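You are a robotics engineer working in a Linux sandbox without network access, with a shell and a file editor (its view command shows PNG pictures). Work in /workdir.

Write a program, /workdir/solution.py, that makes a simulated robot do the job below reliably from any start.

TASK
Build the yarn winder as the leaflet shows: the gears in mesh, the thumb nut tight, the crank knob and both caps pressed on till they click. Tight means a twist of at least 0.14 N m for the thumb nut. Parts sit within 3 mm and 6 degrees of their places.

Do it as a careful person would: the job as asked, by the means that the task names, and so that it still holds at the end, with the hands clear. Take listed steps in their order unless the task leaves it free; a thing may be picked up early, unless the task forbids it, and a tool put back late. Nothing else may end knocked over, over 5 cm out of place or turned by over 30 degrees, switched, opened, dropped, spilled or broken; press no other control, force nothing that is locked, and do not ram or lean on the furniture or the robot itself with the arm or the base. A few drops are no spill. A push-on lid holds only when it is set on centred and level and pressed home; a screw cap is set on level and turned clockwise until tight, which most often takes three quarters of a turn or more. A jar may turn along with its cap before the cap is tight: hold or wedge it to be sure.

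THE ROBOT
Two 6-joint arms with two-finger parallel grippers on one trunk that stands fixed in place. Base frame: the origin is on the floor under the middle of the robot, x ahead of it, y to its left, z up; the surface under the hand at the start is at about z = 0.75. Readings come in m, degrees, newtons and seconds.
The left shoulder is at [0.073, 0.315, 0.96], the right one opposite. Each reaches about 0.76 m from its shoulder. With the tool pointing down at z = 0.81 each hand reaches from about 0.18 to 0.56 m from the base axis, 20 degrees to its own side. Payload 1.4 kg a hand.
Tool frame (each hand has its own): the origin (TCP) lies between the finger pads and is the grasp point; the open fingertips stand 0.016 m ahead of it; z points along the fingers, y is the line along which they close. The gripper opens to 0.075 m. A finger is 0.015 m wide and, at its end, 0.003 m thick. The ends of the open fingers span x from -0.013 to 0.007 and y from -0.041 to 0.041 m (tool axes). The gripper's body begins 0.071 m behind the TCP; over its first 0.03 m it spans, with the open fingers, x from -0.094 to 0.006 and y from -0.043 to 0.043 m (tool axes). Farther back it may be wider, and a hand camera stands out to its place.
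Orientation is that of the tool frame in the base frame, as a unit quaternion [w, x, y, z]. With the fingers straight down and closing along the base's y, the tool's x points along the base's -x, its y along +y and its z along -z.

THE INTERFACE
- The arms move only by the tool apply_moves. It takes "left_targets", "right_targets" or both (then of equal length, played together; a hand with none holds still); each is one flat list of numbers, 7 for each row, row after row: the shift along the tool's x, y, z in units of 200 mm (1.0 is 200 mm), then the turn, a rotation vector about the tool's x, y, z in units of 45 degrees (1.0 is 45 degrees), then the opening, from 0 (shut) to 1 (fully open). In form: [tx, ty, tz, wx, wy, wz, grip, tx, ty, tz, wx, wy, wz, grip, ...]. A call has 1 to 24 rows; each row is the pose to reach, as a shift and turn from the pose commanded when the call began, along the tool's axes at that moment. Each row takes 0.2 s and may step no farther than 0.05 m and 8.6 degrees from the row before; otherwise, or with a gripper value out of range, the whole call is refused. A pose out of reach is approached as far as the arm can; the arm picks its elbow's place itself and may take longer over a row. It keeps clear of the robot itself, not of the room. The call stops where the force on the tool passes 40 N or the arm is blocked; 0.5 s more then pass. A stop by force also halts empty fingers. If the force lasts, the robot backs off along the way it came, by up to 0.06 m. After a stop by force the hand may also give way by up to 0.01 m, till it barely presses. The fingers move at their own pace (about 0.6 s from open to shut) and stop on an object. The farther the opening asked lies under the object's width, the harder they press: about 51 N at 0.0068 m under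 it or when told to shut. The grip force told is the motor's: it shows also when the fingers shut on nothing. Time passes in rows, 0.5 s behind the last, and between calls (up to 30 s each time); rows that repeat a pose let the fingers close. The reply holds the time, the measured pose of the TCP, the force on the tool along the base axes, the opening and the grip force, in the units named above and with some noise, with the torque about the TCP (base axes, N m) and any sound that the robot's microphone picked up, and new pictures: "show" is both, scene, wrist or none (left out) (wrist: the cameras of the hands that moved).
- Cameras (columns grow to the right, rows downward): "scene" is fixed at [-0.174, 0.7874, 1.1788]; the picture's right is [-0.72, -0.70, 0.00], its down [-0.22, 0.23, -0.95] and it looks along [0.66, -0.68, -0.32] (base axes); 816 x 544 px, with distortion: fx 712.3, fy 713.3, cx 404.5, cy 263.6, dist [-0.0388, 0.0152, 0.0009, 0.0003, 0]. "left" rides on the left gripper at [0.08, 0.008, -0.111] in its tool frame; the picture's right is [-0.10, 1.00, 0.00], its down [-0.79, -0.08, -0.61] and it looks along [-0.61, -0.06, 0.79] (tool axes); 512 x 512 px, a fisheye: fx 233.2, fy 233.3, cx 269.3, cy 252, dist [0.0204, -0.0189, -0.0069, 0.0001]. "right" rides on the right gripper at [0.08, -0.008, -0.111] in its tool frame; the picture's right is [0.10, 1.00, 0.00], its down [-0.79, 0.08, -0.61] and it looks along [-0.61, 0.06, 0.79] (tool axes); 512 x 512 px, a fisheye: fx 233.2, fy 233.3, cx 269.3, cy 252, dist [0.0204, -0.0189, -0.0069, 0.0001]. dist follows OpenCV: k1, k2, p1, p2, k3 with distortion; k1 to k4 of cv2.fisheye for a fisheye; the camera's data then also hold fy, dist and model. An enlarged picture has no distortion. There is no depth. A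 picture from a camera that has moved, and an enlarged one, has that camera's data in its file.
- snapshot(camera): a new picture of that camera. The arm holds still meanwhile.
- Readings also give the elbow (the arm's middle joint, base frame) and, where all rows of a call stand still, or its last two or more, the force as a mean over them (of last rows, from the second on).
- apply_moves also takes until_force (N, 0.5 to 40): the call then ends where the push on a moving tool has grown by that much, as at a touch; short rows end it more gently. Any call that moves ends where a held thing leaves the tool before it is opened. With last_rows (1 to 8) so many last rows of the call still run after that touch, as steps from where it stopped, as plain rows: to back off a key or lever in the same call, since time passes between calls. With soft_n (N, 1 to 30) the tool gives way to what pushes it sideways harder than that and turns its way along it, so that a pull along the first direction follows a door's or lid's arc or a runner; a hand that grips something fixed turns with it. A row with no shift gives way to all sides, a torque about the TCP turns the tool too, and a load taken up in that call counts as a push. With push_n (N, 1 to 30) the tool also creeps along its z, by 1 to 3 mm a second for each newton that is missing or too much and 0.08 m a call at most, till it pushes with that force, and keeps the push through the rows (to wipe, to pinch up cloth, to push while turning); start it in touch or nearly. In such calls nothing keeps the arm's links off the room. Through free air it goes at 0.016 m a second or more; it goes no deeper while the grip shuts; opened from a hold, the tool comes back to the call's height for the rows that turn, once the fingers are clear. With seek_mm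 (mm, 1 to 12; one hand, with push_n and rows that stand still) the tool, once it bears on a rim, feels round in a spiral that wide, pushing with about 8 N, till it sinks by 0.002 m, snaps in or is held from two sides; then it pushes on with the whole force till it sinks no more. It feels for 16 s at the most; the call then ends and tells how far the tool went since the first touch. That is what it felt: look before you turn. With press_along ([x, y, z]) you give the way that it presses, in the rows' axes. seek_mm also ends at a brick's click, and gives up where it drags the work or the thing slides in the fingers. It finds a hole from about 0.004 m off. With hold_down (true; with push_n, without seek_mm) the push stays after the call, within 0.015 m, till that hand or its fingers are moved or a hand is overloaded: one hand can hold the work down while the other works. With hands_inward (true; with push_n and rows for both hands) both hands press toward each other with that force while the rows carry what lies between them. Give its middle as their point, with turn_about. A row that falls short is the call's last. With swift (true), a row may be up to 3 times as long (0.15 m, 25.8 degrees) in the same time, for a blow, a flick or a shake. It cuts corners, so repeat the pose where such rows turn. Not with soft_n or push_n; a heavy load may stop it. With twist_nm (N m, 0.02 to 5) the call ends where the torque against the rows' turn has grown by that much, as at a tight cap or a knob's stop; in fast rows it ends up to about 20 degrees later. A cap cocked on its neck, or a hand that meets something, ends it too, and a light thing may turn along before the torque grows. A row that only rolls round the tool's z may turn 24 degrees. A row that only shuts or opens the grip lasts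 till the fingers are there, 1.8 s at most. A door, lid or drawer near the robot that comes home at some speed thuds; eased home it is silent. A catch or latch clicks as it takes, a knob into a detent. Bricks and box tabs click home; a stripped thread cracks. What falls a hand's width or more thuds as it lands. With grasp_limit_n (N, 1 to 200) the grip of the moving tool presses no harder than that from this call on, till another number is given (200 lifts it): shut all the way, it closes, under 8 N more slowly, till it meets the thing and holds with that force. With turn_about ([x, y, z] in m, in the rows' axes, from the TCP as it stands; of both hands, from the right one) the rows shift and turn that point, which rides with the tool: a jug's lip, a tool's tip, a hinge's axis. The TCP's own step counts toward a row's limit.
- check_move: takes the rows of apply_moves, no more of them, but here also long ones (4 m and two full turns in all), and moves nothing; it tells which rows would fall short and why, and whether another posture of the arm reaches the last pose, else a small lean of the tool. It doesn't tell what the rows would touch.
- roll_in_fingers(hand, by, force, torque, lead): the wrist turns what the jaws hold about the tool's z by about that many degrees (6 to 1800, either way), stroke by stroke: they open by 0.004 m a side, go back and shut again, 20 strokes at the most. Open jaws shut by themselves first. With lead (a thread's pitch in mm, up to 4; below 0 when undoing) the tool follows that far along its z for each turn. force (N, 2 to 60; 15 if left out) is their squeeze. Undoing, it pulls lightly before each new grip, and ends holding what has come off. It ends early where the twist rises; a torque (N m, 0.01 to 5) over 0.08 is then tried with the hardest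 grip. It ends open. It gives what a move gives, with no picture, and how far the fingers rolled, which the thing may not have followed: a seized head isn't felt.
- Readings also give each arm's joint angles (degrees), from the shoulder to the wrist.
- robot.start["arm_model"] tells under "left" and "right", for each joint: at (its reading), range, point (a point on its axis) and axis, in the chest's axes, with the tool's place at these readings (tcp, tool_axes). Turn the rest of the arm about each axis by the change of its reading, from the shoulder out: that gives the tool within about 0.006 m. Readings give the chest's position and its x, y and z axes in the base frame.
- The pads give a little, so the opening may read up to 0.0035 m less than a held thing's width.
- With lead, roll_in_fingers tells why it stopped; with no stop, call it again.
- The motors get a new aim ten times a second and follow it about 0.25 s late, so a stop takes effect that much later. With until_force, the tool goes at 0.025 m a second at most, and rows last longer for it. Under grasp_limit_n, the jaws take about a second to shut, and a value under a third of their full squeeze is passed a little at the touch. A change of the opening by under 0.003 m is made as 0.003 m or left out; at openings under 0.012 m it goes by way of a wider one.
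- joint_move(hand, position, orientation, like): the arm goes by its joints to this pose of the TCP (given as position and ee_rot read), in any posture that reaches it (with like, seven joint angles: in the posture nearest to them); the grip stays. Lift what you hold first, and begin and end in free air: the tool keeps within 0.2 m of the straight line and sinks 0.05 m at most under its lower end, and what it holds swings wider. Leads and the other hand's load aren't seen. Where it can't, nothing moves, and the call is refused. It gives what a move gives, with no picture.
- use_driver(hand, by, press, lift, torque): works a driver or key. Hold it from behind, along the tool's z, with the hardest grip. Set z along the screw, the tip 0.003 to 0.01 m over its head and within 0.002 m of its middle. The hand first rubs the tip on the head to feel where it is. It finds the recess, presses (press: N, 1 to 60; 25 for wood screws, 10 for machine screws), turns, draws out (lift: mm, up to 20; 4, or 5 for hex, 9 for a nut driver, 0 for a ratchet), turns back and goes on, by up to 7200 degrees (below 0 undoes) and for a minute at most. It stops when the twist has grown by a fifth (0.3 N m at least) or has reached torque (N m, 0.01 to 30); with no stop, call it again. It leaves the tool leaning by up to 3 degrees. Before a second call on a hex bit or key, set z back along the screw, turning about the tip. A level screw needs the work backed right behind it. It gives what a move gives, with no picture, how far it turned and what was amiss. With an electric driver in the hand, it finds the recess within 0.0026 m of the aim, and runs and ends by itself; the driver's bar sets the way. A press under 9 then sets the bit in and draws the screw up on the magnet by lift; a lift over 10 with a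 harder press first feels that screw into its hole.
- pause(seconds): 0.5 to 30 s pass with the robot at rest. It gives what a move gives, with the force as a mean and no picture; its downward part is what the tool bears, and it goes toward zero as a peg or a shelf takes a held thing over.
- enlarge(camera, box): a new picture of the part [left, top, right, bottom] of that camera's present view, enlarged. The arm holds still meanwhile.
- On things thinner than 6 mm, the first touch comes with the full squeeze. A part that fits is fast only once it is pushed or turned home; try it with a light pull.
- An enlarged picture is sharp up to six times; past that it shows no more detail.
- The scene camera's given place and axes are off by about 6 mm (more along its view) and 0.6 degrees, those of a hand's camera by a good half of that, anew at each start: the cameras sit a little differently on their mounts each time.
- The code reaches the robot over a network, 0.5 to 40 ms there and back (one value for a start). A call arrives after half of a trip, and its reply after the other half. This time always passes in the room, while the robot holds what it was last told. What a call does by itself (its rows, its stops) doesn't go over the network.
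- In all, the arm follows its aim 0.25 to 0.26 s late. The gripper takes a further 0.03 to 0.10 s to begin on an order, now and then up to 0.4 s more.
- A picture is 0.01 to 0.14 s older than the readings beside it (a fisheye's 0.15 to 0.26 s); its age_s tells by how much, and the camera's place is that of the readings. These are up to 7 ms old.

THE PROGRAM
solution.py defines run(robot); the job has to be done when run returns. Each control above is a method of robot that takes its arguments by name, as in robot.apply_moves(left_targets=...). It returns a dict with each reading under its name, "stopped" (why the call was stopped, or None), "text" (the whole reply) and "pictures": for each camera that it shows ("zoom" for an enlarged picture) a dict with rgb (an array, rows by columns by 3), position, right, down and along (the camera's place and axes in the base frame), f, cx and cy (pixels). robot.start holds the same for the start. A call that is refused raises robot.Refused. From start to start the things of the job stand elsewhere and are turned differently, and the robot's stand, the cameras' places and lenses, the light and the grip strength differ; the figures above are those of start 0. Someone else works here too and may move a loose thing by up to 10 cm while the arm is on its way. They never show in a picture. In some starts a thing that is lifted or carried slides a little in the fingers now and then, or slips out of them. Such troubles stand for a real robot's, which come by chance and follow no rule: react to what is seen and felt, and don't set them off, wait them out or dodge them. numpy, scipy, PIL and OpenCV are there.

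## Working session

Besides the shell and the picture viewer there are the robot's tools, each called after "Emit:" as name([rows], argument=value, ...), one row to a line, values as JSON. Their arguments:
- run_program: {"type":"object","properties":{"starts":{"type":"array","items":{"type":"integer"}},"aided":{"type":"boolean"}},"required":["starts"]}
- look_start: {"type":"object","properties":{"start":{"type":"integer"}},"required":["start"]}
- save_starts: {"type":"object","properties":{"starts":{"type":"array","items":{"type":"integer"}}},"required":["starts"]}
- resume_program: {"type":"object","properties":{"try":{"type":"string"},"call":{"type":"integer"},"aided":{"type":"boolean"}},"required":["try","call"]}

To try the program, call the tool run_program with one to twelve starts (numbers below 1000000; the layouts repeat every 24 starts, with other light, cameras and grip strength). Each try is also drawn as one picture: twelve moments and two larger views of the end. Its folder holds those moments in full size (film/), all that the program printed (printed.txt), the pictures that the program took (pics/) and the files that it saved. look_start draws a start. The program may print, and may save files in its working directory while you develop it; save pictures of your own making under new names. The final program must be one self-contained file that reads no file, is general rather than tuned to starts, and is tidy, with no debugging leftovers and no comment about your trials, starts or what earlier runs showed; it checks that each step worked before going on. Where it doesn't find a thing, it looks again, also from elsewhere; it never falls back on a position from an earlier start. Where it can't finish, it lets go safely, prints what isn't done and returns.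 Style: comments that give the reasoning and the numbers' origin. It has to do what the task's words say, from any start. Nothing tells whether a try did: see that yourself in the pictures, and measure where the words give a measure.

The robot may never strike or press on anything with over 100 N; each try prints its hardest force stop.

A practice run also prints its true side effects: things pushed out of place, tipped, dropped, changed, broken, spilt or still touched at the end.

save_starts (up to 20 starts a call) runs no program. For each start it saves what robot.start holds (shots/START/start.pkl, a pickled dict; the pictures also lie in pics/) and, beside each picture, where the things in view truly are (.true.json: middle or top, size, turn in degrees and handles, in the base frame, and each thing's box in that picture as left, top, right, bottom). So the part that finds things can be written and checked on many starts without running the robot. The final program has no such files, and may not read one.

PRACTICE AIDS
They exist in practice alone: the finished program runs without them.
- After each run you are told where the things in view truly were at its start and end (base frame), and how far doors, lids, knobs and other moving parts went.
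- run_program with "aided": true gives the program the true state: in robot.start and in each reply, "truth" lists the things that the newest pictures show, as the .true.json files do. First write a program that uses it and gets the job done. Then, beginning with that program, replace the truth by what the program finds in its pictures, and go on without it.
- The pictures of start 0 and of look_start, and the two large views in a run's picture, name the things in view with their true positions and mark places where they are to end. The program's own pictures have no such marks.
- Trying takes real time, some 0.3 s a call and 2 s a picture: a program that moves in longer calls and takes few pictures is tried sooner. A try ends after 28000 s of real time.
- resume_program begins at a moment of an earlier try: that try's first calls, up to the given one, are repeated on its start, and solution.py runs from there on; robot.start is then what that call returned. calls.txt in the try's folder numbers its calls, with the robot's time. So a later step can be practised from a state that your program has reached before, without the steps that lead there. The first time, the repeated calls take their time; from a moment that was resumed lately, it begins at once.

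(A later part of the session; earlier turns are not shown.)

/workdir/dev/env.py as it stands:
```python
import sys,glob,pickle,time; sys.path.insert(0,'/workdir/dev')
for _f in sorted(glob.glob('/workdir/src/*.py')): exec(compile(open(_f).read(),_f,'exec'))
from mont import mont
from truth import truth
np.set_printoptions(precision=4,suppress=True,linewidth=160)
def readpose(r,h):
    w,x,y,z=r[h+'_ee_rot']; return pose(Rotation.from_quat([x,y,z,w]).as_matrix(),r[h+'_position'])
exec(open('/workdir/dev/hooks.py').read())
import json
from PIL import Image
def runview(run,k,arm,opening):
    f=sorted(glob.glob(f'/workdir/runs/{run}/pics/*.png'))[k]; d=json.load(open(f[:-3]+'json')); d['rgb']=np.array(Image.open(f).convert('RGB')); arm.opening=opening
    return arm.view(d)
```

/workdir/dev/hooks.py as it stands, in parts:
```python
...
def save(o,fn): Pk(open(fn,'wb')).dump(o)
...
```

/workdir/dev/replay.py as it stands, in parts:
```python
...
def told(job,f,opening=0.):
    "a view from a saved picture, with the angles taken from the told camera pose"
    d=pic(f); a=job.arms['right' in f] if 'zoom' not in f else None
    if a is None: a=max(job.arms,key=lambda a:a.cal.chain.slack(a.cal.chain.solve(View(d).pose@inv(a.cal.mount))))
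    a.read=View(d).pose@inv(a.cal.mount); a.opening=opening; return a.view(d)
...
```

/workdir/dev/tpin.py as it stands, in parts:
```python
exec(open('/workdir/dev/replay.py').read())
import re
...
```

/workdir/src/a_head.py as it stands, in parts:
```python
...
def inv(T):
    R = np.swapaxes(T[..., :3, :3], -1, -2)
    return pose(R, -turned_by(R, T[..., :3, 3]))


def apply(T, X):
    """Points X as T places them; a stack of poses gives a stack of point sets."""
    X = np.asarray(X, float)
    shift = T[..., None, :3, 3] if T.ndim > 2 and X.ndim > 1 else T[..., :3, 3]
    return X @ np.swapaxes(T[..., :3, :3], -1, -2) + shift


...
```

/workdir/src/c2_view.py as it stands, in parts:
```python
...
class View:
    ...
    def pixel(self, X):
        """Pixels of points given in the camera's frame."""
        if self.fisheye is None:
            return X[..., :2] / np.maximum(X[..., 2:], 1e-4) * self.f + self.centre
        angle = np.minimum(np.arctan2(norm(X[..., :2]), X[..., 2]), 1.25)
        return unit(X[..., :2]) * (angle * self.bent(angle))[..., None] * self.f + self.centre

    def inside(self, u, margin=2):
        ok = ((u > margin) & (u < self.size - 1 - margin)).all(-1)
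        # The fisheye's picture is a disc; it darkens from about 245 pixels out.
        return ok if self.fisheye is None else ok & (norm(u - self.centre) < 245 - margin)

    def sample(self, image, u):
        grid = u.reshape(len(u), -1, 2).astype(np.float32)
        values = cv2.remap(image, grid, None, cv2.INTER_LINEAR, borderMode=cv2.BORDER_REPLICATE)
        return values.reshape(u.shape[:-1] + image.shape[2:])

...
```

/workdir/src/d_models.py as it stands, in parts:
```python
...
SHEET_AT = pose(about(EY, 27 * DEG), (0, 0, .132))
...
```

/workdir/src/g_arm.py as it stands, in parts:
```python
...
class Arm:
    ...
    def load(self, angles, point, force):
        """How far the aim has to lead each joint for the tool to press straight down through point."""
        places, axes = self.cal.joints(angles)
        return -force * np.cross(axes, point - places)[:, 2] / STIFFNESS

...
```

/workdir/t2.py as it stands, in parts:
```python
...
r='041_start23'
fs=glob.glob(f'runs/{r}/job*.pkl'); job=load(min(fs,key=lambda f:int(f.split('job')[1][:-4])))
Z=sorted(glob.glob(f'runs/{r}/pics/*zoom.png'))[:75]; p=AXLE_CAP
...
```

```bash
cd /workdir && cat src/b_kin.py src/c1_shape.py src/f1_survey.py
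```

```text
# ---------------------------------------------------------------- the arm's joints

class Chain:
    """An arm as its motors read it.

    Angles count from the pose with the upper arm upright and the tool level and ahead. There the
    joints turn about the base's z, y, y, y, z and x, which allows a closed solution.
    """
    AXES = np.array([EZ, EY, EY, EY, EZ, EX])
    LEVEL = np.array([0, 0, 90, 0, 90, 0])
    TOOL = np.array([[0., 0, 1], [0, 1, 0], [-1, 0, 0]])

    def __init__(self, start, name):
        model = start['arm_model'][name]
        at, limits, points, axes = (np.array(model[k], float)[[0, 1, 3, 4, 5, 6]]
                                    for k in ('at', 'range', 'point', 'axis'))
        T, origins, signs = pose(p=start['chest position']), [], []
        for i in range(6):
            origins.append(apply(T, points[i]))
            signs.append(np.sign(T[:3, :3] @ axes[i] @ self.AXES[i]))
            R = about(unit(axes[i]), (self.LEVEL[i] - at[i]) * DEG)
            T = T @ pose(R, points[i] - R @ points[i])
        origins[4] = origins[5] = np.r_[origins[4][:2], origins[5][2]]  # the wrist axes meet
        self.foot = origins[0]
        self.links = np.diff(origins + [apply(T, model['tcp'])], axis=0) * [1, 0, 1]
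        self.limits = np.sort((limits - self.LEVEL[:, None]) * np.array(signs)[:, None]) * DEG

    def frames(self, angles):
        """The tool's pose, and each joint's place and axis."""
        R, p, places, axes = np.eye(3), self.foot + 0 * angles[..., :1], [], []
        for i in range(6):
            R = R @ about(self.AXES[i], angles[..., i])
            places.append(p)
            axes.append(R @ self.AXES[i])
            p = p + R @ self.links[i]
        return pose(R @ self.TOOL, p), np.stack(places, -2), np.stack(axes, -2)

    def tool(self, angles):
        return self.frames(angles)[0]

    def solve(self, T, bend=None):
        """The angles for a pose. With bend, the hand is drawn in level until the elbow is bent that much."""
        R = T[..., :3, :3] @ self.TOOL.T
        wrist = T[..., :3, 3] - R @ self.links[5] - self.foot
        swing = np.arctan2(wrist[..., 1], wrist[..., 0])
        M = about(EZ, -swing) @ R
        pitch = np.arctan2(-M[..., 2, 0], M[..., 0, 0])
        # In the arm's upright plane, as complex numbers.
        first, upper, fore, hand = self.links[:4, 0] + 1j * self.links[:4, 2]
        span = norm(wrist[..., :2]) + 1j * wrist[..., 2] - first - hand * np.exp(-1j * pitch)
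        if bend:
            longest = abs(abs(upper) + abs(fore) * np.exp(1j * bend))
            span = np.minimum(span.real, np.sqrt((longest ** 2 - span.imag ** 2).clip(0))) + 1j * span.imag
        cos = (abs(span) ** 2 - abs(upper) ** 2 - abs(fore) ** 2) / abs(2 * upper * fore)
        elbow = np.arccos(np.clip(cos, -1, 1)) - np.angle(upper / fore)
        shoulder = np.angle((upper + fore * np.exp(-1j * elbow)) / span)
        return np.stack([swing, shoulder, elbow, wrap(pitch - shoulder - elbow),
                         np.arcsin(np.clip(M[..., 1, 0], -1, 1)),
                         np.arctan2(-M[..., 1, 2], M[..., 1, 1])], -1)

    def room(self, angles):
        """How much closer the camera may come to the arm's own foot and upper arm. The robot
        refuses to bring its middle within about 85 mm of their axes."""
        T, places, _ = self.frames(angles)
        camera = apply(T, [.078, 0, -.111])
        shoulder, upper = camera - places[..., 1, :], unit(places[..., 2, :] - places[..., 1, :])
        along = np.sum(shoulder * upper, -1, keepdims=True).clip(0)
        foot = camera - self.foot
        foot[..., 2] = (foot[..., 2] - .04).clip(0)
        return np.minimum(norm(shoulder - along * upper), norm(foot)) - .095

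    def slack(self, angles):
        """Angle left to the nearest limit. A nearly straight elbow and a wrist bent fully
        sideways count as limits too: there small moves of the tool need large ones of the joints."""
        upper, fore = self.links[1:3, 0] + 1j * self.links[1:3, 2]
        ends = np.minimum(angles - self.limits[:, 0], self.limits[:, 1] - angles).min(-1)
        bend = angles[..., 2] + np.angle(upper / fore)
        return np.min([ends, (bend - 14 * DEG) / 2, 78 * DEG - abs(angles[..., 4]), self.room(angles) / .12], 0)

    def nearest(self, T, margin, bend):
        """The angles for a pose, or for one close to it that keeps the margin from each limit."""
        return np.clip(self.solve(T, bend), self.limits[:, 0] + margin, self.limits[:, 1] - margin)

    def weight_torques(self, angles):
        """Torque of the links' weight on each joint. The masses (kg) are rough guesses: the
        calibration scales each torque anyway."""
        T, P, A = self.frames(angles)
        lumps = [(1.0, (P[..., 1, :] + P[..., 2, :]) / 2, 2), (1.0, (P[..., 2, :] + P[..., 3, :]) / 2, 3),
                 (0.4, P[..., 4, :], 4), (0.9, apply(T, [-.04, 0, -.125]), 6)]
        return sum((np.cross(place[..., None, :] - P, -9.8 * mass * EZ) * A).sum(-1) * (np.arange(6) < n)
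                   for mass, place, n in lumps)


class Calibration:
    """How the true arm differs from its readings: an offset and a give under load at each joint,
    a shift and tilt of the arm's foot, and one of the camera on its mount."""
    SPREAD = np.r_[[3 * DEG] * 6, 1e-6, [.5 * DEG] * 4, 1e-6,
                   [20 * MM] * 3, [.7 * DEG] * 3, [3 * MM] * 3, [.4 * DEG] * 3]

    def __init__(self, chain, mount):
        self.chain, self.x = chain, np.zeros(len(self.SPREAD))
        self.mount = mount  # the camera in the tool's frame, as told
        self.eye = mount    # the same as measured on the fingers

    def errors(self, angles, x):
        foot = pose(p=self.chain.foot)
        return (x[..., :6] + x[..., 6:12] * self.chain.weight_torques(angles),
                foot @ twist(x[..., 12:18]) @ inv(foot), self.mount @ twist(x[..., 18:]))

    def camera(self, angles, x=None):
        give, foot, mount = self.errors(angles, self.x if x is None else x)
        return foot @ self.chain.tool(angles + give) @ mount

    def tool(self, angles):
        return self.camera(angles) @ inv(self.eye)

    def joints(self, angles):
        """The true place and axis of each joint."""
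        give, foot, _ = self.errors(angles, self.x)
        _, places, axes = self.chain.frames(angles + give)
        return apply(foot, places), axes @ foot[:3, :3].T

    def solve(self, T):
        """The readings at which the tool truly is at T, and their slack."""
        _, foot, mount = self.errors(np.zeros(6), self.x)
        true = self.chain.solve(inv(foot) @ T @ self.eye @ inv(mount))
        angles = true - self.errors(true, self.x)[0]
        angles = true - self.errors(angles, self.x)[0]
        return angles, np.minimum(self.chain.slack(angles), self.chain.slack(true))
# ---------------------------------------------------------------- solid models
# Models are written in millimetres and kept in metres.

def circle(r, z, n=48, at=(0, 0), phase=0):
    a = phase * DEG + np.arange(n) * 2 * np.pi / n
    return np.c_[at[0] + r * np.cos(a), at[1] + r * np.sin(a), np.full(n, float(z))]


def rectangle(a, b, z, at=(0, 0), corner=0):
    arc = np.linspace(0, 1, 7 if corner else 1)
    return np.array([(at[0] + sx * (a / 2 - corner) + corner * np.cos(t),
                      at[1] + sy * (b / 2 - corner) + corner * np.sin(t), z)
                     for k, (sx, sy) in enumerate([(1, 1), (-1, 1), (-1, -1), (1, -1)])
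                     for t in (k + arc) * np.pi / 2])


class Shape:
    """A solid made of convex pieces, with sample points along every edge that a camera may see."""

    def __init__(self, step=None):
        self.step, self.rows, self.pieces, self.corners = step, [], [], []

    def edge(self, a, b, n1, n2, crease, tag):
        count = max(1, round(norm(b - a) / self.step))
        for s in (np.arange(count) + .5) / count:
            self.rows.append(np.r_[(a + (b - a) * s) * MM, unit(b - a), n1, n2, crease, tag])

    def loft(self, rings, tag=0, creases=True):
        """Add the solid between rings of points that run anticlockwise and follow one another upward."""
        n = len(rings[0])
        up = unit(np.cross(rings[0][1] - rings[0][0], rings[0][2] - rings[0][1]))
        normals = [np.tile(-up, (n, 1))]
        for a, b in zip(rings, rings[1:]):
            sides = unit(np.cross(np.roll(a, -1, 0) - b, np.roll(b, -1, 0) - a))
            normals.append(sides)
            faces = np.r_[sides[::max(1, n // 16)], [up, -up]]
            self.corners.append(np.r_[a, b] * MM)
            self.pieces.append(np.c_[faces, (self.corners[-1] @ faces.T).max(0)])
        normals.append(np.tile(up, (n, 1)))
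        for j, i in itertools.product(range(len(rings) if self.step else 0), range(n)):
            here, above, beside = normals[j][i], normals[j + 1][i], normals[j][i - 1]
            self.edge(rings[j][i], rings[j][(i + 1) % n], here, above, creases and here @ above < .6, tag)
            if j:
                self.edge(rings[j - 1][i], rings[j][i], here, beside, creases and here @ beside < .6, tag)
        return self

    def lathe(self, profile, n=48, at=(0, 0), phase=0, **options):
        return self.loft([circle(r, z, n, at, phase) for r, z in profile], **options)

    def box(self, a, b, low, high, at=(0, 0), corner=0, **options):
        return self.loft([rectangle(a, b, z, at, corner) for z in (low, high)], **options)

    def hole(self, ring, facing=EZ, tag=0):
        """Add the rim of a hole in a face."""
        for a, b in zip(ring, np.roll(ring, -1, 0)):
            self.edge(a, b, facing, facing, True, tag)
        return self

    def done(self):
        rows = np.array(self.rows).reshape(-1, 14)
        self.points, self.along, self.n1, self.n2 = np.split(rows[:, :12], 4, axis=1)
        self.crease, self.tag = rows[:, 12] > 0, rows[:, 13].astype(int)
        self.planes = np.vstack(self.pieces).astype(np.float32)
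        self.first = np.cumsum([0] + [len(p) for p in self.pieces[:-1]])
        self.hull = np.vstack(self.corners)
        self.low, self.high = self.hull.min(0), self.hull.max(0)
        self.middle = (self.low + self.high) / 2
        self.radius = norm(self.hull - self.middle).max()
        del self.rows
        return self

    def distance(self, X):
        """Distance of points from the solid, below zero inside; near corners it comes out short."""
        beyond = X.astype(np.float32) @ self.planes[:, :3].T - self.planes[:, 3]
        return np.maximum.reduceat(beyond, self.first, axis=1).min(1)

    def crossed(self, X, eye, grow=-.15 * MM):
        """Whether the line of sight meets the solid before each point, and whether behind it."""
        closing = (eye - X).astype(np.float32) @ self.planes[:, :3].T
        room = self.planes[:, 3] + np.float32(grow) - X.astype(np.float32) @ self.planes[:, :3].T
        t = room / np.where(closing == 0, np.float32(1e-9), closing)
        enter = np.maximum.reduceat(np.where(closing < 0, t, -9), self.first, axis=1)
        leave = np.minimum.reduceat(np.where(closing >= 0, t, 9), self.first, axis=1)
        through = enter < leave
        return (through & (leave > 0) & (enter < 1)).any(1), (through & (enter < 0)).any(1)

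    def seen(self, eye):
        """The edge samples that show from eye, and which of them are on the outline."""
        front1, front2 = (((eye - self.points) * n).sum(1) > 0 for n in (self.n1, self.n2))
        rim = front1 != front2
        index = np.flatnonzero(rim | (front1 & self.crease))
        hidden, backed = self.crossed(self.points[index], eye)
        return index[~hidden], (rim[index] & ~backed)[~hidden]
# ---------------------------------------------------------------- colours

def ramp(value, low, high):
    return np.clip((value - low) / (high - low), 0, 1).astype(np.float32)


def table_colour(view):
    """Median red, green and blue of the bare table in a fisheye picture."""
    X = apply(inv(view.pose), grid((.25, .6), (-.6, .6), .01, TABLE).reshape(-1, 3))
    u = view.pixel(X)
    keep = view.inside(u, 30)
    keep[keep] = ~view.hidden(X[keep], ())
    rgb = view.sample(view.rgb, u[keep]).astype(float)
    pale = (rgb[:, 2] > .72 * rgb[:, 0]) & (rgb.mean(1) > .6 * np.percentile(rgb.mean(1), 90))
    return np.median(rgb[pale], 0)


def likeness(view, colour):
    """How well each pixel suits a material, from 0 to 1. Tints are taken against the table's
    grey, which removes the cast of the lamp and of the camera."""
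    if colour not in view.fields:
        rgb = cv2.GaussianBlur(view.rgb.astype(np.float32), (0, 0), .7) * np.float32(view.white.mean() / view.white)
        grey = rgb.mean(2)
        red, blue = (2 * (rgb[..., k] - rgb[..., 1]) / (grey + 4) for k in (0, 2))
        view.fields[colour] = np.ascontiguousarray(MATERIALS[colour](red, blue, grey / np.percentile(grey[grey > 15], 75)))
    return view.fields[colour]


MATERIALS = {
    'wood': lambda r, b, g: ramp(r - b, .15, .6),
    'beech': lambda r, b, g: ramp(r, .38, .55) * ramp(-b, .2, .4) * ramp(r, 1.3, 1.),
    'board': lambda r, b, g: ramp(r - b, .35, .6) * ramp(r, .56, .42),
    'red': lambda r, b, g: ramp(r, 1.1, 1.9),
    'yellow': lambda r, b, g: ramp(-b, .85, 1.35) * ramp(r, 1.4, .9),
    'blue': lambda r, b, g: ramp(b, .25, .9),
    'teal': lambda r, b, g: ramp(-r, .2, .8) * ramp(b, .7, .3),
    'black': lambda r, b, g: ramp(np.hypot(r, b), .5, .25) * ramp(g, .68, .42),
    'white': lambda r, b, g: ramp(np.hypot(r, b), .42, .22) * ramp(g, .4, .6),
}


# ---------------------------------------------------------------- base, boards and calibration

def grid(xs, ys, step, z):
    x, y = np.meshgrid(np.arange(*xs, step), np.arange(*ys, step), indexing='ij')
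    return np.dstack([x, y, np.full_like(x, z)])


def overlay(views, points, image_of, others=()):
    """What the views show at each point of a grid, and how much each view counts there."""
    values, weights = [], []
    for view in views:
        X = apply(inv(view.pose), points.reshape(-1, 3))
        u = view.pixel(X)
        clear = view.inside(u, 12)
        clear[clear] = ~view.hidden(X[clear], others, 3 * MM)
        values.append(view.sample(image_of(view), u.reshape(points.shape[:2] + (2,))))
        weights.append(np.float32(clear * (.25 / norm(X)) ** 2).reshape(points.shape[:2]))
    return np.array(values), np.array(weights)


def find_slab(views, colour, bulk, side=0):
    """The best place for a rectangle of that colour in a plan of the table made from the views."""
    step, size, height = 4 * MM, 2 * bulk.high[:2], bulk.corners[0][:, 2].max()
    points = grid((.14, .8), (-.66, .66), step, TABLE + height)
    like, weight = overlay(views, points, lambda view: likeness(view, colour))
    plan = (((like - .4) * weight).sum(0) / (weight.sum(0) + .2)).astype(np.float32)
    offsets = grid((-44 * step, 44.5 * step), (-44 * step, 44.5 * step), step, 0)
    best = (-np.inf, None)
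    for yaw in np.arange(0, 180, 3) * DEG:
        beyond = (abs(offsets @ about(EZ, yaw))[..., :2] - size / 2).max(-1)
        score = cv2.filter2D(plan, -1, ramp(beyond, step, -step), borderType=cv2.BORDER_CONSTANT)
        score[side * points[..., 1] < 0] = -np.inf
        place = np.unravel_index(score.argmax(), score.shape)
        if score[place] > best[0]:
            best = score[place], spin(yaw, points[place] - height * EZ)
    return best[1], best[0] * step ** 2 / np.prod(size)


class Fixture:
    """Something wooden that lies flat on the table."""

    def __init__(self, shape, bulk, T):
        self.shape, self.bulk, self.pose = shape, bulk, T


def adjust(shots, fixtures, reaches):
    """Fit the arms' calibrations and the fixtures' places together to the edges in the pictures.

    shots holds (calibration, views taken from one pose). What the arm model cannot explain, about
    0.8 mm and 0.1 degrees, is left free for each pose. Each round searches one of the reaches (mm)."""
    arms = list({id(cal): cal for cal, _ in shots}.values())
    n = len(Calibration.SPREAD)
    first_fixture, first_shot = n * len(arms), n * len(arms) + 3 * len(fixtures)
    spread = np.r_[np.tile(Calibration.SPREAD, len(arms)), np.tile([.05, .05, .3], len(fixtures)),
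                   np.tile([.8 * MM] * 3 + [.12 * DEG] * 3, len(shots))]
    rest = np.zeros((len(shots), 6))
    for reach in np.multiply(reaches, MM):
        H = np.diag(spread ** -2)
        b = -np.r_[np.ravel([cal.x for cal in arms]), np.zeros(3 * len(fixtures)), rest.ravel()] / spread ** 2
        found = expected = 0
        for k, (cal, views) in enumerate(shots):
            poses = cal.camera(views[0].angles, cal.x + np.r_[np.zeros((1, n)), np.eye(n) * 1e-5])
            by_arm = untwist(inv(poses[0]) @ poses[1:]).T / 1e-5
            for view, (f, fixture) in itertools.product(views, enumerate(fixtures)):
                view.pose = poses[0] @ twist(rest[k])
                others = [(other.shape, other.pose) for other in fixtures[:f]]
                match = Match(view, fixture.shape, fixture.pose, reach, others, likeness(view, 'wood'))
                columns = np.r_[n * arms.index(cal) + np.arange(n), first_fixture + 3 * f + np.arange(3),
                                first_shot + 6 * k + np.arange(6)]
                dH, db = match.equations(np.c_[match.by_camera @ by_arm, match.by_thing[:, [0, 1, 5]], match.by_camera])
                H[np.ix_(columns, columns)] += dH
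                b[columns] += db
                found += (match.expected * (abs(match.offset) < 1) * (match.contrast > .03)).sum()
                expected += match.expected.sum()
        step = np.linalg.solve(H, b)
        for cal, change in zip(arms, step[:first_fixture].reshape(-1, n)):
            cal.x = cal.x + change
        for fixture, (x, y, yaw) in zip(fixtures, step[first_fixture:first_shot].reshape(-1, 3)):
            fixture.pose = fixture.pose @ spin(yaw, (x, y, 0))
        rest += step[first_shot:].reshape(-1, 6)
    for (cal, views), left in zip(shots, rest):
        for view in views:
            view.pose = cal.camera(view.angles) @ twist(left)
    return found / max(expected, 1)


def calibrate_arm(arm, views):
    """Calibrate one arm on the base and the board at its side. Returns these, and how well they fit."""
    def fittings_seen(T):  # the outline fits either way round, the axles and slots do not
        matches = [Match(view, BASE, T, 2 * MM) for view in views]
        return sum(m.contrast.clip(0, .15) @ ((BASE.tag[m.index] > 0) & (abs(m.offset) < 1.5)) for m in matches)

    base = Fixture(BASE, BASE_BULK, find_slab(views, 'beech', BASE_BULK)[0])
    board = Fixture(BOARD, BOARD_BULK, find_slab(views, 'board', BOARD_BULK, arm.side)[0])
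    shots = [(arm.cal, [view]) for view in views]
    adjust(shots, [base, board], (40, 40, 30, 25, 25, 18, 18, 12, 12, 8, 8, 5))
    first, tries = (arm.cal.x, base.pose, board.pose), []
    for shift in (0, -9 * MM, 9 * MM):  # a wooden part at the base's end can pass for that end
        arm.cal.x, base.pose, board.pose = first
        base.pose = base.pose @ pose(p=shift * EX)
        adjust(shots, [base, board], (6, 4, 3))
        base.pose = max((base.pose, base.pose @ spin(np.pi)), key=fittings_seen)
        tries.append((adjust(shots, [base, board], (2.5, 2, 1.5, 1)), arm.cal.x, base.pose, board.pose))
    say(' calibration', [round(float(t[0]), 2) for t in tries])  #DBG
    share, arm.cal.x, base.pose, board.pose = max(tries, key=lambda entry: entry[0])
    return base, board, share


def calibrate(arms, views):
    """Calibrate both arms. Returns the base and the boards, and the share of their edges that fit."""
    (base, left, first), (same, right, second) = map(calibrate_arm, arms, views)
    # So far each arm has a frame of its own: move the second one's onto the first one's.
    move, cal = base.pose @ inv(same.pose), arms[1].cal
    foot = pose(p=cal.chain.foot)
    cal.x[12:18] = untwist(inv(foot) @ move @ foot @ twist(cal.x[12:18]))
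    right.pose = move @ right.pose
    shots = [(arm.cal, [view]) for arm, own in zip(arms, views) for view in own]
    return [base, left, right], min(first, second, adjust(shots, [base, left, right], (5, 3, 2, 2, 1.5, 1.5, 1, 1)))
```

```bash
cd /workdir && cat src/c2_view.py dev/build.py
```

```text
# ---------------------------------------------------------------- pictures

class View:
    """A picture with its lens and the camera's pose."""

    def __init__(self, picture):
        self.rgb = picture['rgb']
        self.size = np.array(self.rgb.shape[1::-1])
        self.f = np.array([picture['f'], picture.get('fy', picture['f'])])
        self.centre = np.array([picture['cx'], picture['cy']]) - .5  # pixel middles are whole numbers
        self.fisheye = picture['dist'] if picture.get('model') == 'fisheye' else None
        axes = np.array([picture['right'], picture['down'], picture['along']]).T
        self.pose = rigid(pose(axes, picture['position']))
        self.own = []  # (shape, pose in the camera) of what rides with the camera
        self.prepare()

    def prepare(self):
        r, g, b = np.moveaxis(cv2.GaussianBlur(self.rgb.astype(np.float32), (0, 0), .7), 2, 0)
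        self.colour = np.dstack([(r + g + b) / 3, 2 * (r - g), 2 * (b - g)])
        self.fields = {}

    def bent(self, angle):
        k, a2 = self.fisheye, angle ** 2
        return 1 + a2 * (k[0] + a2 * (k[1] + a2 * (k[2] + a2 * k[3])))

    def pixel(self, X):
        """Pixels of points given in the camera's frame."""
        if self.fisheye is None:
            return X[..., :2] / np.maximum(X[..., 2:], 1e-4) * self.f + self.centre
        angle = np.minimum(np.arctan2(norm(X[..., :2]), X[..., 2]), 1.25)
        return unit(X[..., :2]) * (angle * self.bent(angle))[..., None] * self.f + self.centre

    def inside(self, u, margin=2):
        ok = ((u > margin) & (u < self.size - 1 - margin)).all(-1)
        # The fisheye's picture is a disc; it darkens from about 245 pixels out.
        return ok if self.fisheye is None else ok & (norm(u - self.centre) < 245 - margin)

    def sample(self, image, u):
        grid = u.reshape(len(u), -1, 2).astype(np.float32)
        values = cv2.remap(image, grid, None, cv2.INTER_LINEAR, borderMode=cv2.BORDER_REPLICATE)
        return values.reshape(u.shape[:-1] + image.shape[2:])

    def hidden(self, X, others, grow=.6 * MM):
        """Which points (camera frame) lie behind the own hand or other things (shape, true pose)."""
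        hidden = np.zeros(len(X), bool)
        rays, to_camera = unit(X), inv(self.pose)
        for shape, T in self.own + [(shape, to_camera @ T) for shape, T in others]:
            middle = apply(T, shape.middle)
            near = ~hidden & (norm(np.cross(rays, middle)) < shape.radius + grow)
            if near.any():
                back = inv(T)
                hidden[near] = shape.crossed(apply(back, X[near]), back[:3, 3], grow)[0]
        return hidden

    def profiles(self, image, u, normal, steps):
        """The image along each normal, averaged over three pixels sideways."""
        line = u[:, None] + steps[:, None] * normal[:, None]
        side = (normal[:, ::-1] * [1, -1])[:, None]
        return sum(self.sample(image, line + k * side) for k in (-1, 0, 1)) / 3

    def find_edges(self, u, normal, reach, grey=1.):
        """Offset (pixels) and contrast of the likeliest colour edge along each normal."""
        step = max(.5, reach / 12)
        steps = np.arange(-round(reach / step) - 2, round(reach / step) + 3) * step
        colour = self.profiles(self.colour, u, normal, steps)
        colour *= np.float32([grey, 1, 1]) / (colour[..., 0].mean(1) + 12)[:, None, None]
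        slope = norm(colour[:, 2:] - colour[:, :-2])
        before, here, after = slope[:, :-2], slope[:, 1:-1], slope[:, 2:]
        score = ((here >= after) & (here > before)) * np.sqrt(here) * np.exp(-.8 * (steps[2:-2] / reach) ** 2)
        best = np.arange(len(u)), score.argmax(1)
        a, b, c = before[best], here[best], after[best]
        offset = steps[2:-2][best[1]] + step * np.clip(.5 * (a - c) / np.minimum(a - 2 * b + c, -1e-9), -1, 1)
        return offset, b * (score[best] > 0)

    def find_outline(self, u, normal, reach, field):
        """The same for an outline: where the thing's own colour (field) falls off going outward.
        Shading and shadows make stronger edges nearby that would mislead a plain search."""
        step = max(.5, reach / 12)
        steps = np.arange(-round(reach / step) - 2, round(reach / step) + 3) * step
        like = self.profiles(field, u, normal, steps)
        fall = (like[:, :-4] - like[:, 4:]).clip(0)
        best = np.arange(len(u)), (fall * np.exp(-.5 * (steps[2:-2] / reach) ** 2)).argmax(1)
        offset = steps[2:-2][best[1]]
        finer, contrast = self.find_edges(u + offset[:, None] * normal, normal, max(1., step), grey=.3)
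        return offset + finer * (contrast > 0), fall[best]


class Edges:
    """The edges of a model that show in a picture: their pixels u and outward normals."""

    def __init__(self, view, shape, T, others=()):
        local = inv(view.pose) @ T
        index, outline = shape.seen(inv(local)[:3, 3])
        X = apply(local, shape.points[index])
        u = view.pixel(X)
        lens = np.stack([view.pixel(X + 1e-5 * axis) - u for axis in np.eye(3)], -1) / 1e-5
        along = turned_by(lens, shape.along[index] @ local[:3, :3].T)
        keep = view.inside(u) & (X[:, 2] > .01) & (norm(along) > .2 * view.f[0] / norm(X))
        keep[keep] = ~view.hidden(X[keep], others)
        self.index, self.outline, X, self.u, lens, along = (a[keep] for a in (index, outline, X, u, lens, along))
        self.view, self.shape, self.own = view, shape, self.outline & (shape.tag[self.index] == 0)
        self.normal = unit(along)[:, ::-1] * [1, -1]
        outward = turned_by(lens, (shape.n1 + shape.n2)[self.index] @ local[:3, :3].T)
        self.normal[(self.normal * outward).sum(1) < 0] *= -1
        # Pixels along the normal for a small twist of the camera, and for one of the thing.
        push = np.einsum('ni,nij->nj', self.normal, lens)
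        self.by_camera = -np.c_[push, np.cross(X, push)]
        push = push @ local[:3, :3]
        self.by_thing = np.c_[push, np.cross(shape.points[self.index], push)]
        self.scale = norm(push)  # pixels per metre

    def rate(self, poses, colour, gap, most):
        """How well these edges suit the picture at each of many poses, and how many were tried. The
        picture is probed gap metres to both sides: the colours should differ, the inner be the thing's."""
        view = self.view
        pick = np.flatnonzero(self.outline | (np.arange(len(self.u)) % 2 == 0))
        pick = pick[np.linspace(0, len(pick) - 1, min(most, len(pick))).astype(int)]
        u = view.pixel(apply((inv(view.pose) @ poses).astype(np.float32), np.float32(self.shape.points[self.index[pick]])))
        step = self.normal[pick] * np.maximum(1, gap * self.scale[pick, None])
        (inner, like), (outer, unlike) = ((view.sample(view.colour, v), view.sample(likeness(view, colour), v)) for v in (u - step, u + step))
        contrast = ramp(norm(inner - outer) / (inner[..., 0] + outer[..., 0] + 24), .01, .07)
        return (np.where(self.own[pick], like - unlike + .3 * like, 0) + .6 * contrast).sum(1), len(pick)


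class Match(Edges):
    """A model's edges, each matched with an edge of the picture within reach (m)."""

    def __init__(self, view, shape, T, reach, others=(), field=None):
        super().__init__(view, shape, T, others)
        self.offset = self.contrast = self.weight = self.expected = np.zeros(len(self.u))
        self.spread = 1.
        if len(self.u):
            self.search(view, reach, field)

    def search(self, view, reach, field):
        pixels, own = float(np.clip(reach * np.median(self.scale), 2, 60)), self.own
        self.offset, self.contrast = view.find_edges(self.u, self.normal, pixels)
        if field is not None and own.any():
            offset, fall = view.find_outline(self.u[own], self.normal[own], pixels, field)
            # Against a ground of the same colour only the plain edge is left.
            plain = (fall < .12) & (reach < 2.6 * MM)
            self.offset[own] = np.where(plain, self.offset[own], offset)
            self.contrast[own] = np.where(plain, self.contrast[own], fall * .3)
        # Inner edges only count once the outline has brought the model close.
        usable = self.outline.copy() if reach > 2.6 * MM else ~self.crowded()
        self.expected = usable * np.where(self.outline, 1, .5)
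        self.spread = max(.3, pixels / 5)
        self.weight = (self.expected * (self.contrast > .015) * np.minimum(self.contrast / .1, 1)
                       / (1 + (self.offset / self.spread) ** 2) ** 2)

    def crowded(self):
        """Edges with a parallel one under 3.5 pixels away: in the picture the two blur into one."""
        u, normal = self.u.astype(np.float32), self.normal.astype(np.float32)
        side = normal[:, ::-1] * np.float32([1, -1])
        across = abs(normal @ u.T - (normal * u).sum(1)[:, None])
        along = abs(side @ u.T - (side * u).sum(1)[:, None])
        near = along < (3 + .6 * self.shape.step * MM * self.scale)[:, None]
        return (near & (across > .7) & (across < 3.5) & (across > along / 2) & (abs(normal @ normal.T) > .8)).any(1)

    def equations(self, J):
        """Normal equations of the robust least squares step. Neighbouring samples share their
        errors, so one sample counts as if it were good to four times the search's spread."""
        weight = self.weight / (4 * self.spread) ** 2
        return J.T @ (J * weight[:, None]), J.T @ (weight * self.offset)


class Model:
    """Shapes that move as one. Each member is (shape, its pose in the model, colour, what hides it
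    within the model)."""

    def __init__(self, shape, colour, blinds=(), members=()):
        self.members, self.middle = [(shape, pose(), colour, blinds), *members], shape.middle

    def shown(self, T, views, others):
        """Each member in each view: view, shape, its pose in the model, colour, what may hide it."""
        return [(view, shape, local, colour, [*others, *((bulk, T @ S) for bulk, S in blinds)])
                for view in views for shape, local, colour, blinds in self.members]

    def narrow_down(self, T, views, spread, others=(), frame=None):
        """Try many poses around T, then ever closer around the best of them. spread tells how far T
        may be off: three shifts and three turns, in the given frame or about the model's middle.
        Returns the best pose and its rating, about 1.5 if it suits well."""
        frame = T @ pose(p=self.middle) if frame is None else frame
        edges = [(Edges(view, shape, T @ local, blinds), local, colour)
                 for view, shape, local, colour, blinds in self.shown(T, views, others)]
        edges = [entry for entry in edges if len(entry[0].u) > 8]
        if not edges:
            return T, 0.
        random, best = np.random.default_rng(0), np.zeros((12, 6))
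        for scale in (1.1, .5, .25, .12):
            draws = np.r_[best, np.repeat(best, 40, 0) + scale * random.standard_normal((480, 6))]
            poses = frame @ twist(draws * spread) @ inv(frame) @ T
            gap = np.clip(.6 * scale * max(spread[:3]), .3 * MM, 4 * MM)
            totals, tried = zip(*(found.rate(poses @ local, colour, gap, max(50, 200 // len(edges)))
                                  for found, local, colour in edges))
            rating = sum(totals) / (sum(tried) + 10)
            order = np.argsort(.008 * (draws ** 2).sum(1) - rating)[:12]
            best = draws[order]
        return rigid(poses[order[0]]), rating[order[0]]

    def refine(self, T, views, spread, others=(), frame=None, prior=None):
        """Pull a pose that is nearly right onto the edges in the views, by least squares."""
        prior = T if prior is None else prior
        frame = prior @ pose(p=self.middle) if frame is None else frame
        link, stiffness = inv(prior) @ frame, spread ** -2
        for reach in np.array([1.5, 1.5, 1, 1, .7]) * MM:
            H, b = np.diag(stiffness), -stiffness * untwist(inv(frame) @ T @ link)
            for view, shape, local, colour, blinds in self.shown(T, views, others):
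                match = Match(view, shape, T @ local, reach, blinds, likeness(view, colour))
                dH, db = match.equations(match.by_thing @ adjoint(inv(local) @ link))
                H, b = H + dH, b + db
            T = rigid(T @ link @ twist(np.linalg.solve(H, b)) @ inv(link))
        return T

    def agreement(self, T, views, others=()):
        """The share of the visible edges that lie on an edge in the pictures."""
        found, expected = 0, 3
        for view, shape, local, _, blinds in self.shown(T, views, others):
            match = Match(view, shape, T @ local, 1 * MM, blinds)
            close = np.exp(-.5 * (match.offset / np.maximum(.7, .25 * MM * match.scale)) ** 2)
            found += (match.expected * close * ramp(match.contrast, .012, .04)).sum()
            expected += match.expected.sum()
        return found / expected

    def fit(self, T, views, spread, others=(), frame=None):
        """The pose near T that suits the views best, and its agreement with them. Wood grain offers
        edges everywhere, so they only count where the colours are right too."""
        close, rating = self.narrow_down(T, views, spread, others, frame)
        T = self.refine(close, views, spread, others, frame, T)
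        return T, self.agreement(T, views, others) * float(ramp(rating, .25, .6))


def within(shift, turn):
    """A spread from millimetres and degrees, each one number or three."""
    return np.r_[np.ones(3) * shift * MM, np.ones(3) * turn * DEG]
import glob,sys
def source(): return '\n\n'.join(open(f).read() for f in sorted(glob.glob('/workdir/src/*.py')))
if __name__=='__main__':
    s=source()
    if len(sys.argv)>1 and sys.argv[1]!='final': s+='\n\nexec(open("/workdir/dev/hooks.py").read())\n'+open(sys.argv[1]).read()
    else: s=''.join(l for l in s.splitlines(True) if not l.rstrip().endswith('#DBG'))
    open('/workdir/solution.py','w').write(s); print(len(s.splitlines()),'lines')
```

```bash
cd /workdir && ls runs/004_start3/pics/*.png | xargs -n1 basename | tr '\n' ' '; python3 - <<'E'
from PIL import Image
import glob
fs=sorted(glob.glob('runs/004_start3/pics/*zoom.png'))
print(len(fs),[Image.open(f).size for f in fs][:3])
n=len(fs); W=6; s=210
M=Image.new('RGB',(W*s,((n+W-1)//W)*s))
for i,f in enumerate(fs): M.paste(Image.open(f).convert('RGB').resize((s,s)),((i%W)*s,(i//W)*s))
M.save('m0.png'); print([f[-12:-9] for f in fs])
E
```

```text
000_left.png 000_right.png 000_scene.png 066_left.png 066_scene.png 067_zoom.png 068_left.png 1 [(512, 512)]
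['067']
```

View /workdir/m0.png

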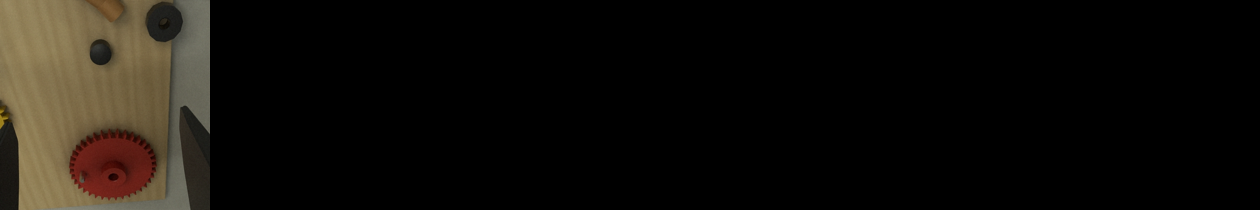

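```bash
cd /workdir && python3 - <<'E'
from PIL import Image
import glob
fs=sorted(glob.glob('runs/003_start4/pics/*zoom.png'))
n=len(fs); W=5; s=250
M=Image.new('RGB',(W*s,((n+W-1)//W)*170))
for i,f in enumerate(fs): M.paste(Image.open(f).convert('RGB').resize((s,170)),((i%W)*s,(i//W)*170))
M.save('m0.png'); print([(f[-12:-9],Image.open(f).size) for f in fs])
E
```

```text
[('001', (816, 542)), ('002', (816, 542)), ('003', (816, 542)), ('004', (816, 542)), ('005', (816, 542)), ('006', (816, 542)), ('007', (816, 542)), ('008', (816, 542)), ('009', (816, 542)), ('010', (816, 542)), ('011', (816, 542)), ('012', (816, 542)), ('013', (816, 542))]
```

View /workdir/m0.png

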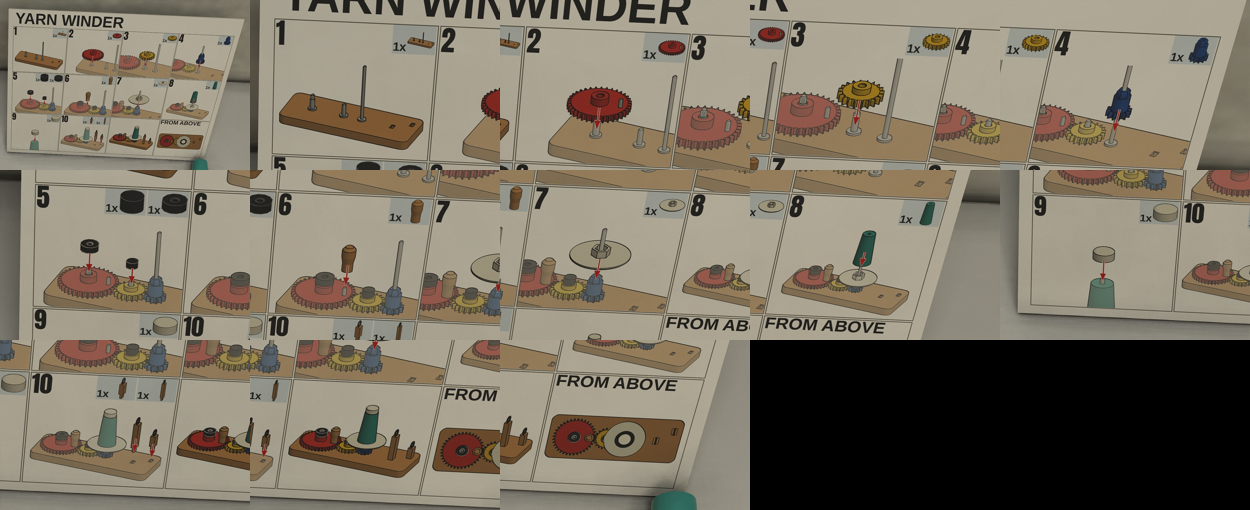

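```bash
cd /workdir && export OMP_NUM_THREADS=1 && cat dev/replay.py | head -30; cat > t.py <<'E'
exec(open('/workdir/dev/replay.py').read())
from PIL import Image
tiles=[]
runs={}
for r in sorted(glob.glob('runs/04[1-6]_start*')):
    runs[int(r.split('start')[1])%24]=r
for n in range(24):
    r=runs.get(n)
    if not r: continue
    fs=glob.glob(f'{r}/job*.pkl')
    if not fs: continue
    job=load(min(fs,key=lambda f:int(f.split('job')[1][:-4])))
    L=job.furniture[1][1]@SHEET_AT
    z,y=np.meshgrid(np.linspace(-.045,-.15,110),np.linspace(.11,-.21,320),indexing='ij')
    P=apply(L,np.dstack([0*z,y,z]).reshape(-1,3))
    best=None
    for f in sorted(glob.glob(f'{r}/pics/*.png'))[:26]:
        if 'zoom' in f or 'scene' in f or '000_' in f: continue
        v=told(job,f); X=apply(inv(v.pose),P); u=v.pixel(X)
        ok=v.inside(u,8).mean(); sc=ok**8*cv2.contourArea(cv2.convexHull(np.float32(u)))
        if best is None or sc>best[0]: best=sc,v,u
    im=best[1].sample(best[1].rgb,best[2].reshape(110,320,2)); im=np.clip(im*(220/np.percentile(im,90)),0,255).astype(np.uint8)
    cv2.putText(im,str(n),(2,14),0,.5,(255,0,0),1); tiles.append(im)
while len(tiles)%4: tiles.append(0*tiles[0])
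Image.fromarray(np.vstack([np.hstack(tiles[i:i+4]) for i in range(0,len(tiles),4)])).save('m0.png')
E
python3 t.py
```

```text
exec(open('/workdir/dev/env.py').read())
class Fake:
    def __init__(s,n): s.start=pickle.load(open(f'/workdir/shots/{n}/start.pkl','rb')); s.start.setdefault('text',''); s.truth=truth(n); s.n=0; s.time=0
def pic(f):
    d=json.load(open(f[:-3]+'json')); d['rgb']=np.array(Image.open(f).convert('RGB')); return d
def wides(run,n):
    job=Job(Fake(n)); W=[[],[]]
    for k,a in enumerate(job.arms):
        a.opening=0.
        W[k]=[a.view(pic(f)) for f in sorted(glob.glob(f'/workdir/runs/{run}_start{n}/pics/*_{a.name}.png'))[1:]]
        a.white=np.median([unit(table_colour(v)) for v in W[k][:9]],0)
        for v in W[k]: v.white=a.white
    return job,W
def zooms(run,job):
    out=[]
    for f in sorted(glob.glob(f'/workdir/runs/{run}/pics/*zoom.png')):
        d=pic(f); k=int(os.path.basename(f)[:3]); nb=glob.glob(f'/workdir/runs/{run}/pics/{k+1:03}_*.png')
        a=job.arms['right' in nb[0]] if nb and 'zoom' not in nb[0] else job.arms[d['position'][1]<0]
        out.append((k,a.view(d)))
    return out
def told(job,f,opening=0.):
    "a view from a saved picture, with the angles taken from the told camera pose"
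    d=pic(f); a=job.arms['right' in f] if 'zoom' not in f else None
    if a is None: a=max(job.arms,key=lambda a:a.cal.chain.slack(a.cal.chain.solve(View(d).pose@inv(a.cal.mount))))
    a.read=View(d).pose@inv(a.cal.mount); a.opening=opening; return a.view(d)
def wide_files(run): return sorted(f for f in glob.glob(f'/workdir/runs/{run}/pics/*.png') if 'zoom' not in f and 'scene' not in f)
```

View /workdir/m0.png

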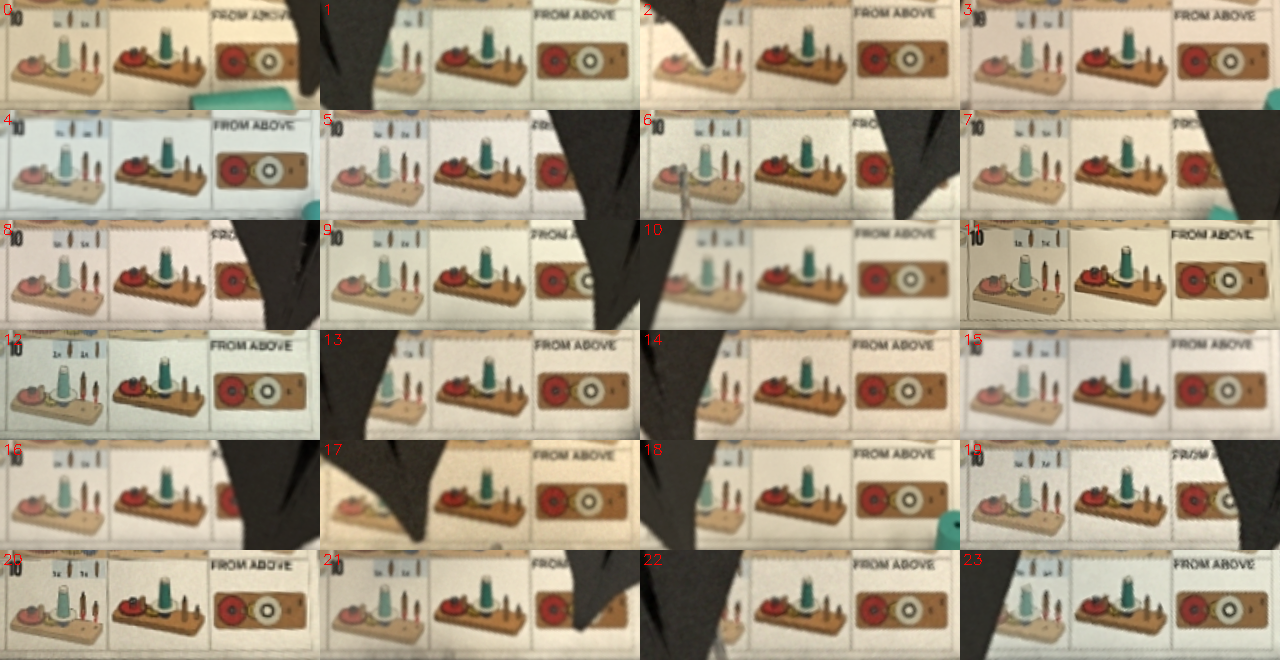

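```bash
cd /workdir; for r in runs/046_start*; do echo -n "${r#runs/}: "; grep '^      ' $r/log.txt | tail -6 | awk '{printf "%s/%s ", $1,$2}'; grep '^screw' $r/log.txt; done; awk '{l=length($0); if(l>120)a++; if(l>130)b++; if(l>140)c++} END{print a,b,c}' <(cat src/*.py | grep -v '#DBG'); grep -h '^While' runs/04[456]_start*/log.txt | sort | uniq -c | sort -rn | cut -c1-170
```

```text
046_start49: 60.15/1.48 62.68/1.68 65.0/1.56 67.44/1.91 69.53/3.06 70.46/3.64 screw left 10.0 150.0
046_start54: 22.93/1.15 25.78/2.07 27.71/1.81 29.9/1.97 31.93/2.67 33.26/2.94 screw left 40.0 120.0
046_start55: 41.68/1.96 43.72/1.3 46.42/1.93 48.49/2.12 50.38/2.71 51.67/3.2 screw right 50.0 120.0
046_start56: 50.33/1.1 53.22/1.43 55.8/1.13 58.67/1.67 4.0/3.0 5.0/3.56 screw left 30.0 60.0
046_start57: 72.07/1.74 74.33/1.98 76.36/2.05 78.31/2.06 80.24/2.91 81.34/3.49 screw left 10.0 150.0
046_start60: 70.3/1.68 72.62/1.79 74.83/1.78 77.04/1.9 79.14/2.85 80.29/3.55 screw left 10.0 150.0
046_start65: 49.56/1.3 52.26/1.23 55.03/1.72 57.3/1.74 59.56/3.26 60.31/3.63 screw left 20.0 150.0
046_start70: 17.37/1.05 20.33/1.62 22.7/1.27 25.44/1.81 27.63/2.82 28.81/3.02 screw left 40.0 120.0
046_start71: 54.3/1.79 56.51/1.77 58.74/1.89 60.85/2.9 4.0/2.67 5.33/2.89 screw right 40.0 60.0
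046_start76: 52.8/1.92 54.88/1.93 56.96/2.04 58.92/1.71 61.21/3.27 61.94/3.78 screw right 10.0 150.0
36 12 3
      4 While fitting the axle cap: the axle cap is not where it was.
      3 While fitting the thumb nut: the left arm stopped (stopped in row 3 (left hand): the arm was blocked; the commanded pose is now the measured one).
      2 While fitting the large gear: the pictures of the table do not agree.
      2 While fitting the crank knob: the crank knob is not where it was.
      1 While withdrawing the left hand: the left arm stopped (out of reach).
      1 While withdrawing the left hand: no clear way for the left arm.
      1 While fitting the yarn plate: the yarn plate is nowhere to be seen.
      1 While fitting the winding cone: the winding cone sticks on its way down.
      1 While fitting the winding cone: the winding cone has slipped out.
      1 While fitting the winding cone: the winding cone has shifted in the fingers.
      1 While fitting the winding cone: the base is not where it was.
      1 While fitting the tall yarn guide: the tall yarn guide is nowhere to be seen.
      1 While fitting the tall yarn guide: the tall yarn guide does not find its peg.
      1 While fitting the tall yarn guide: the fingers do not get round the tall yarn guide.
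      1 While fitting the large gear: the large gear is not where it was.
      1 While fitting the large gear: the large gear has slipped out.
      1 While fitting the crank knob: the crank knob sits badly in the fingers.
      1 While fitting the crank knob: the crank knob does not find its peg.
      1 While fitting the cone cap: the cone cap is not where it was.
      1 While fitting the axle cap: the left arm stopped (stopped in row 12 (left hand): the arm was blocked; the commanded pose is now the measured one).
      1 While fitting the axle cap: the fingers have missed the axle cap.
      1 While fitting the axle cap: no clear way for the left arm.
```

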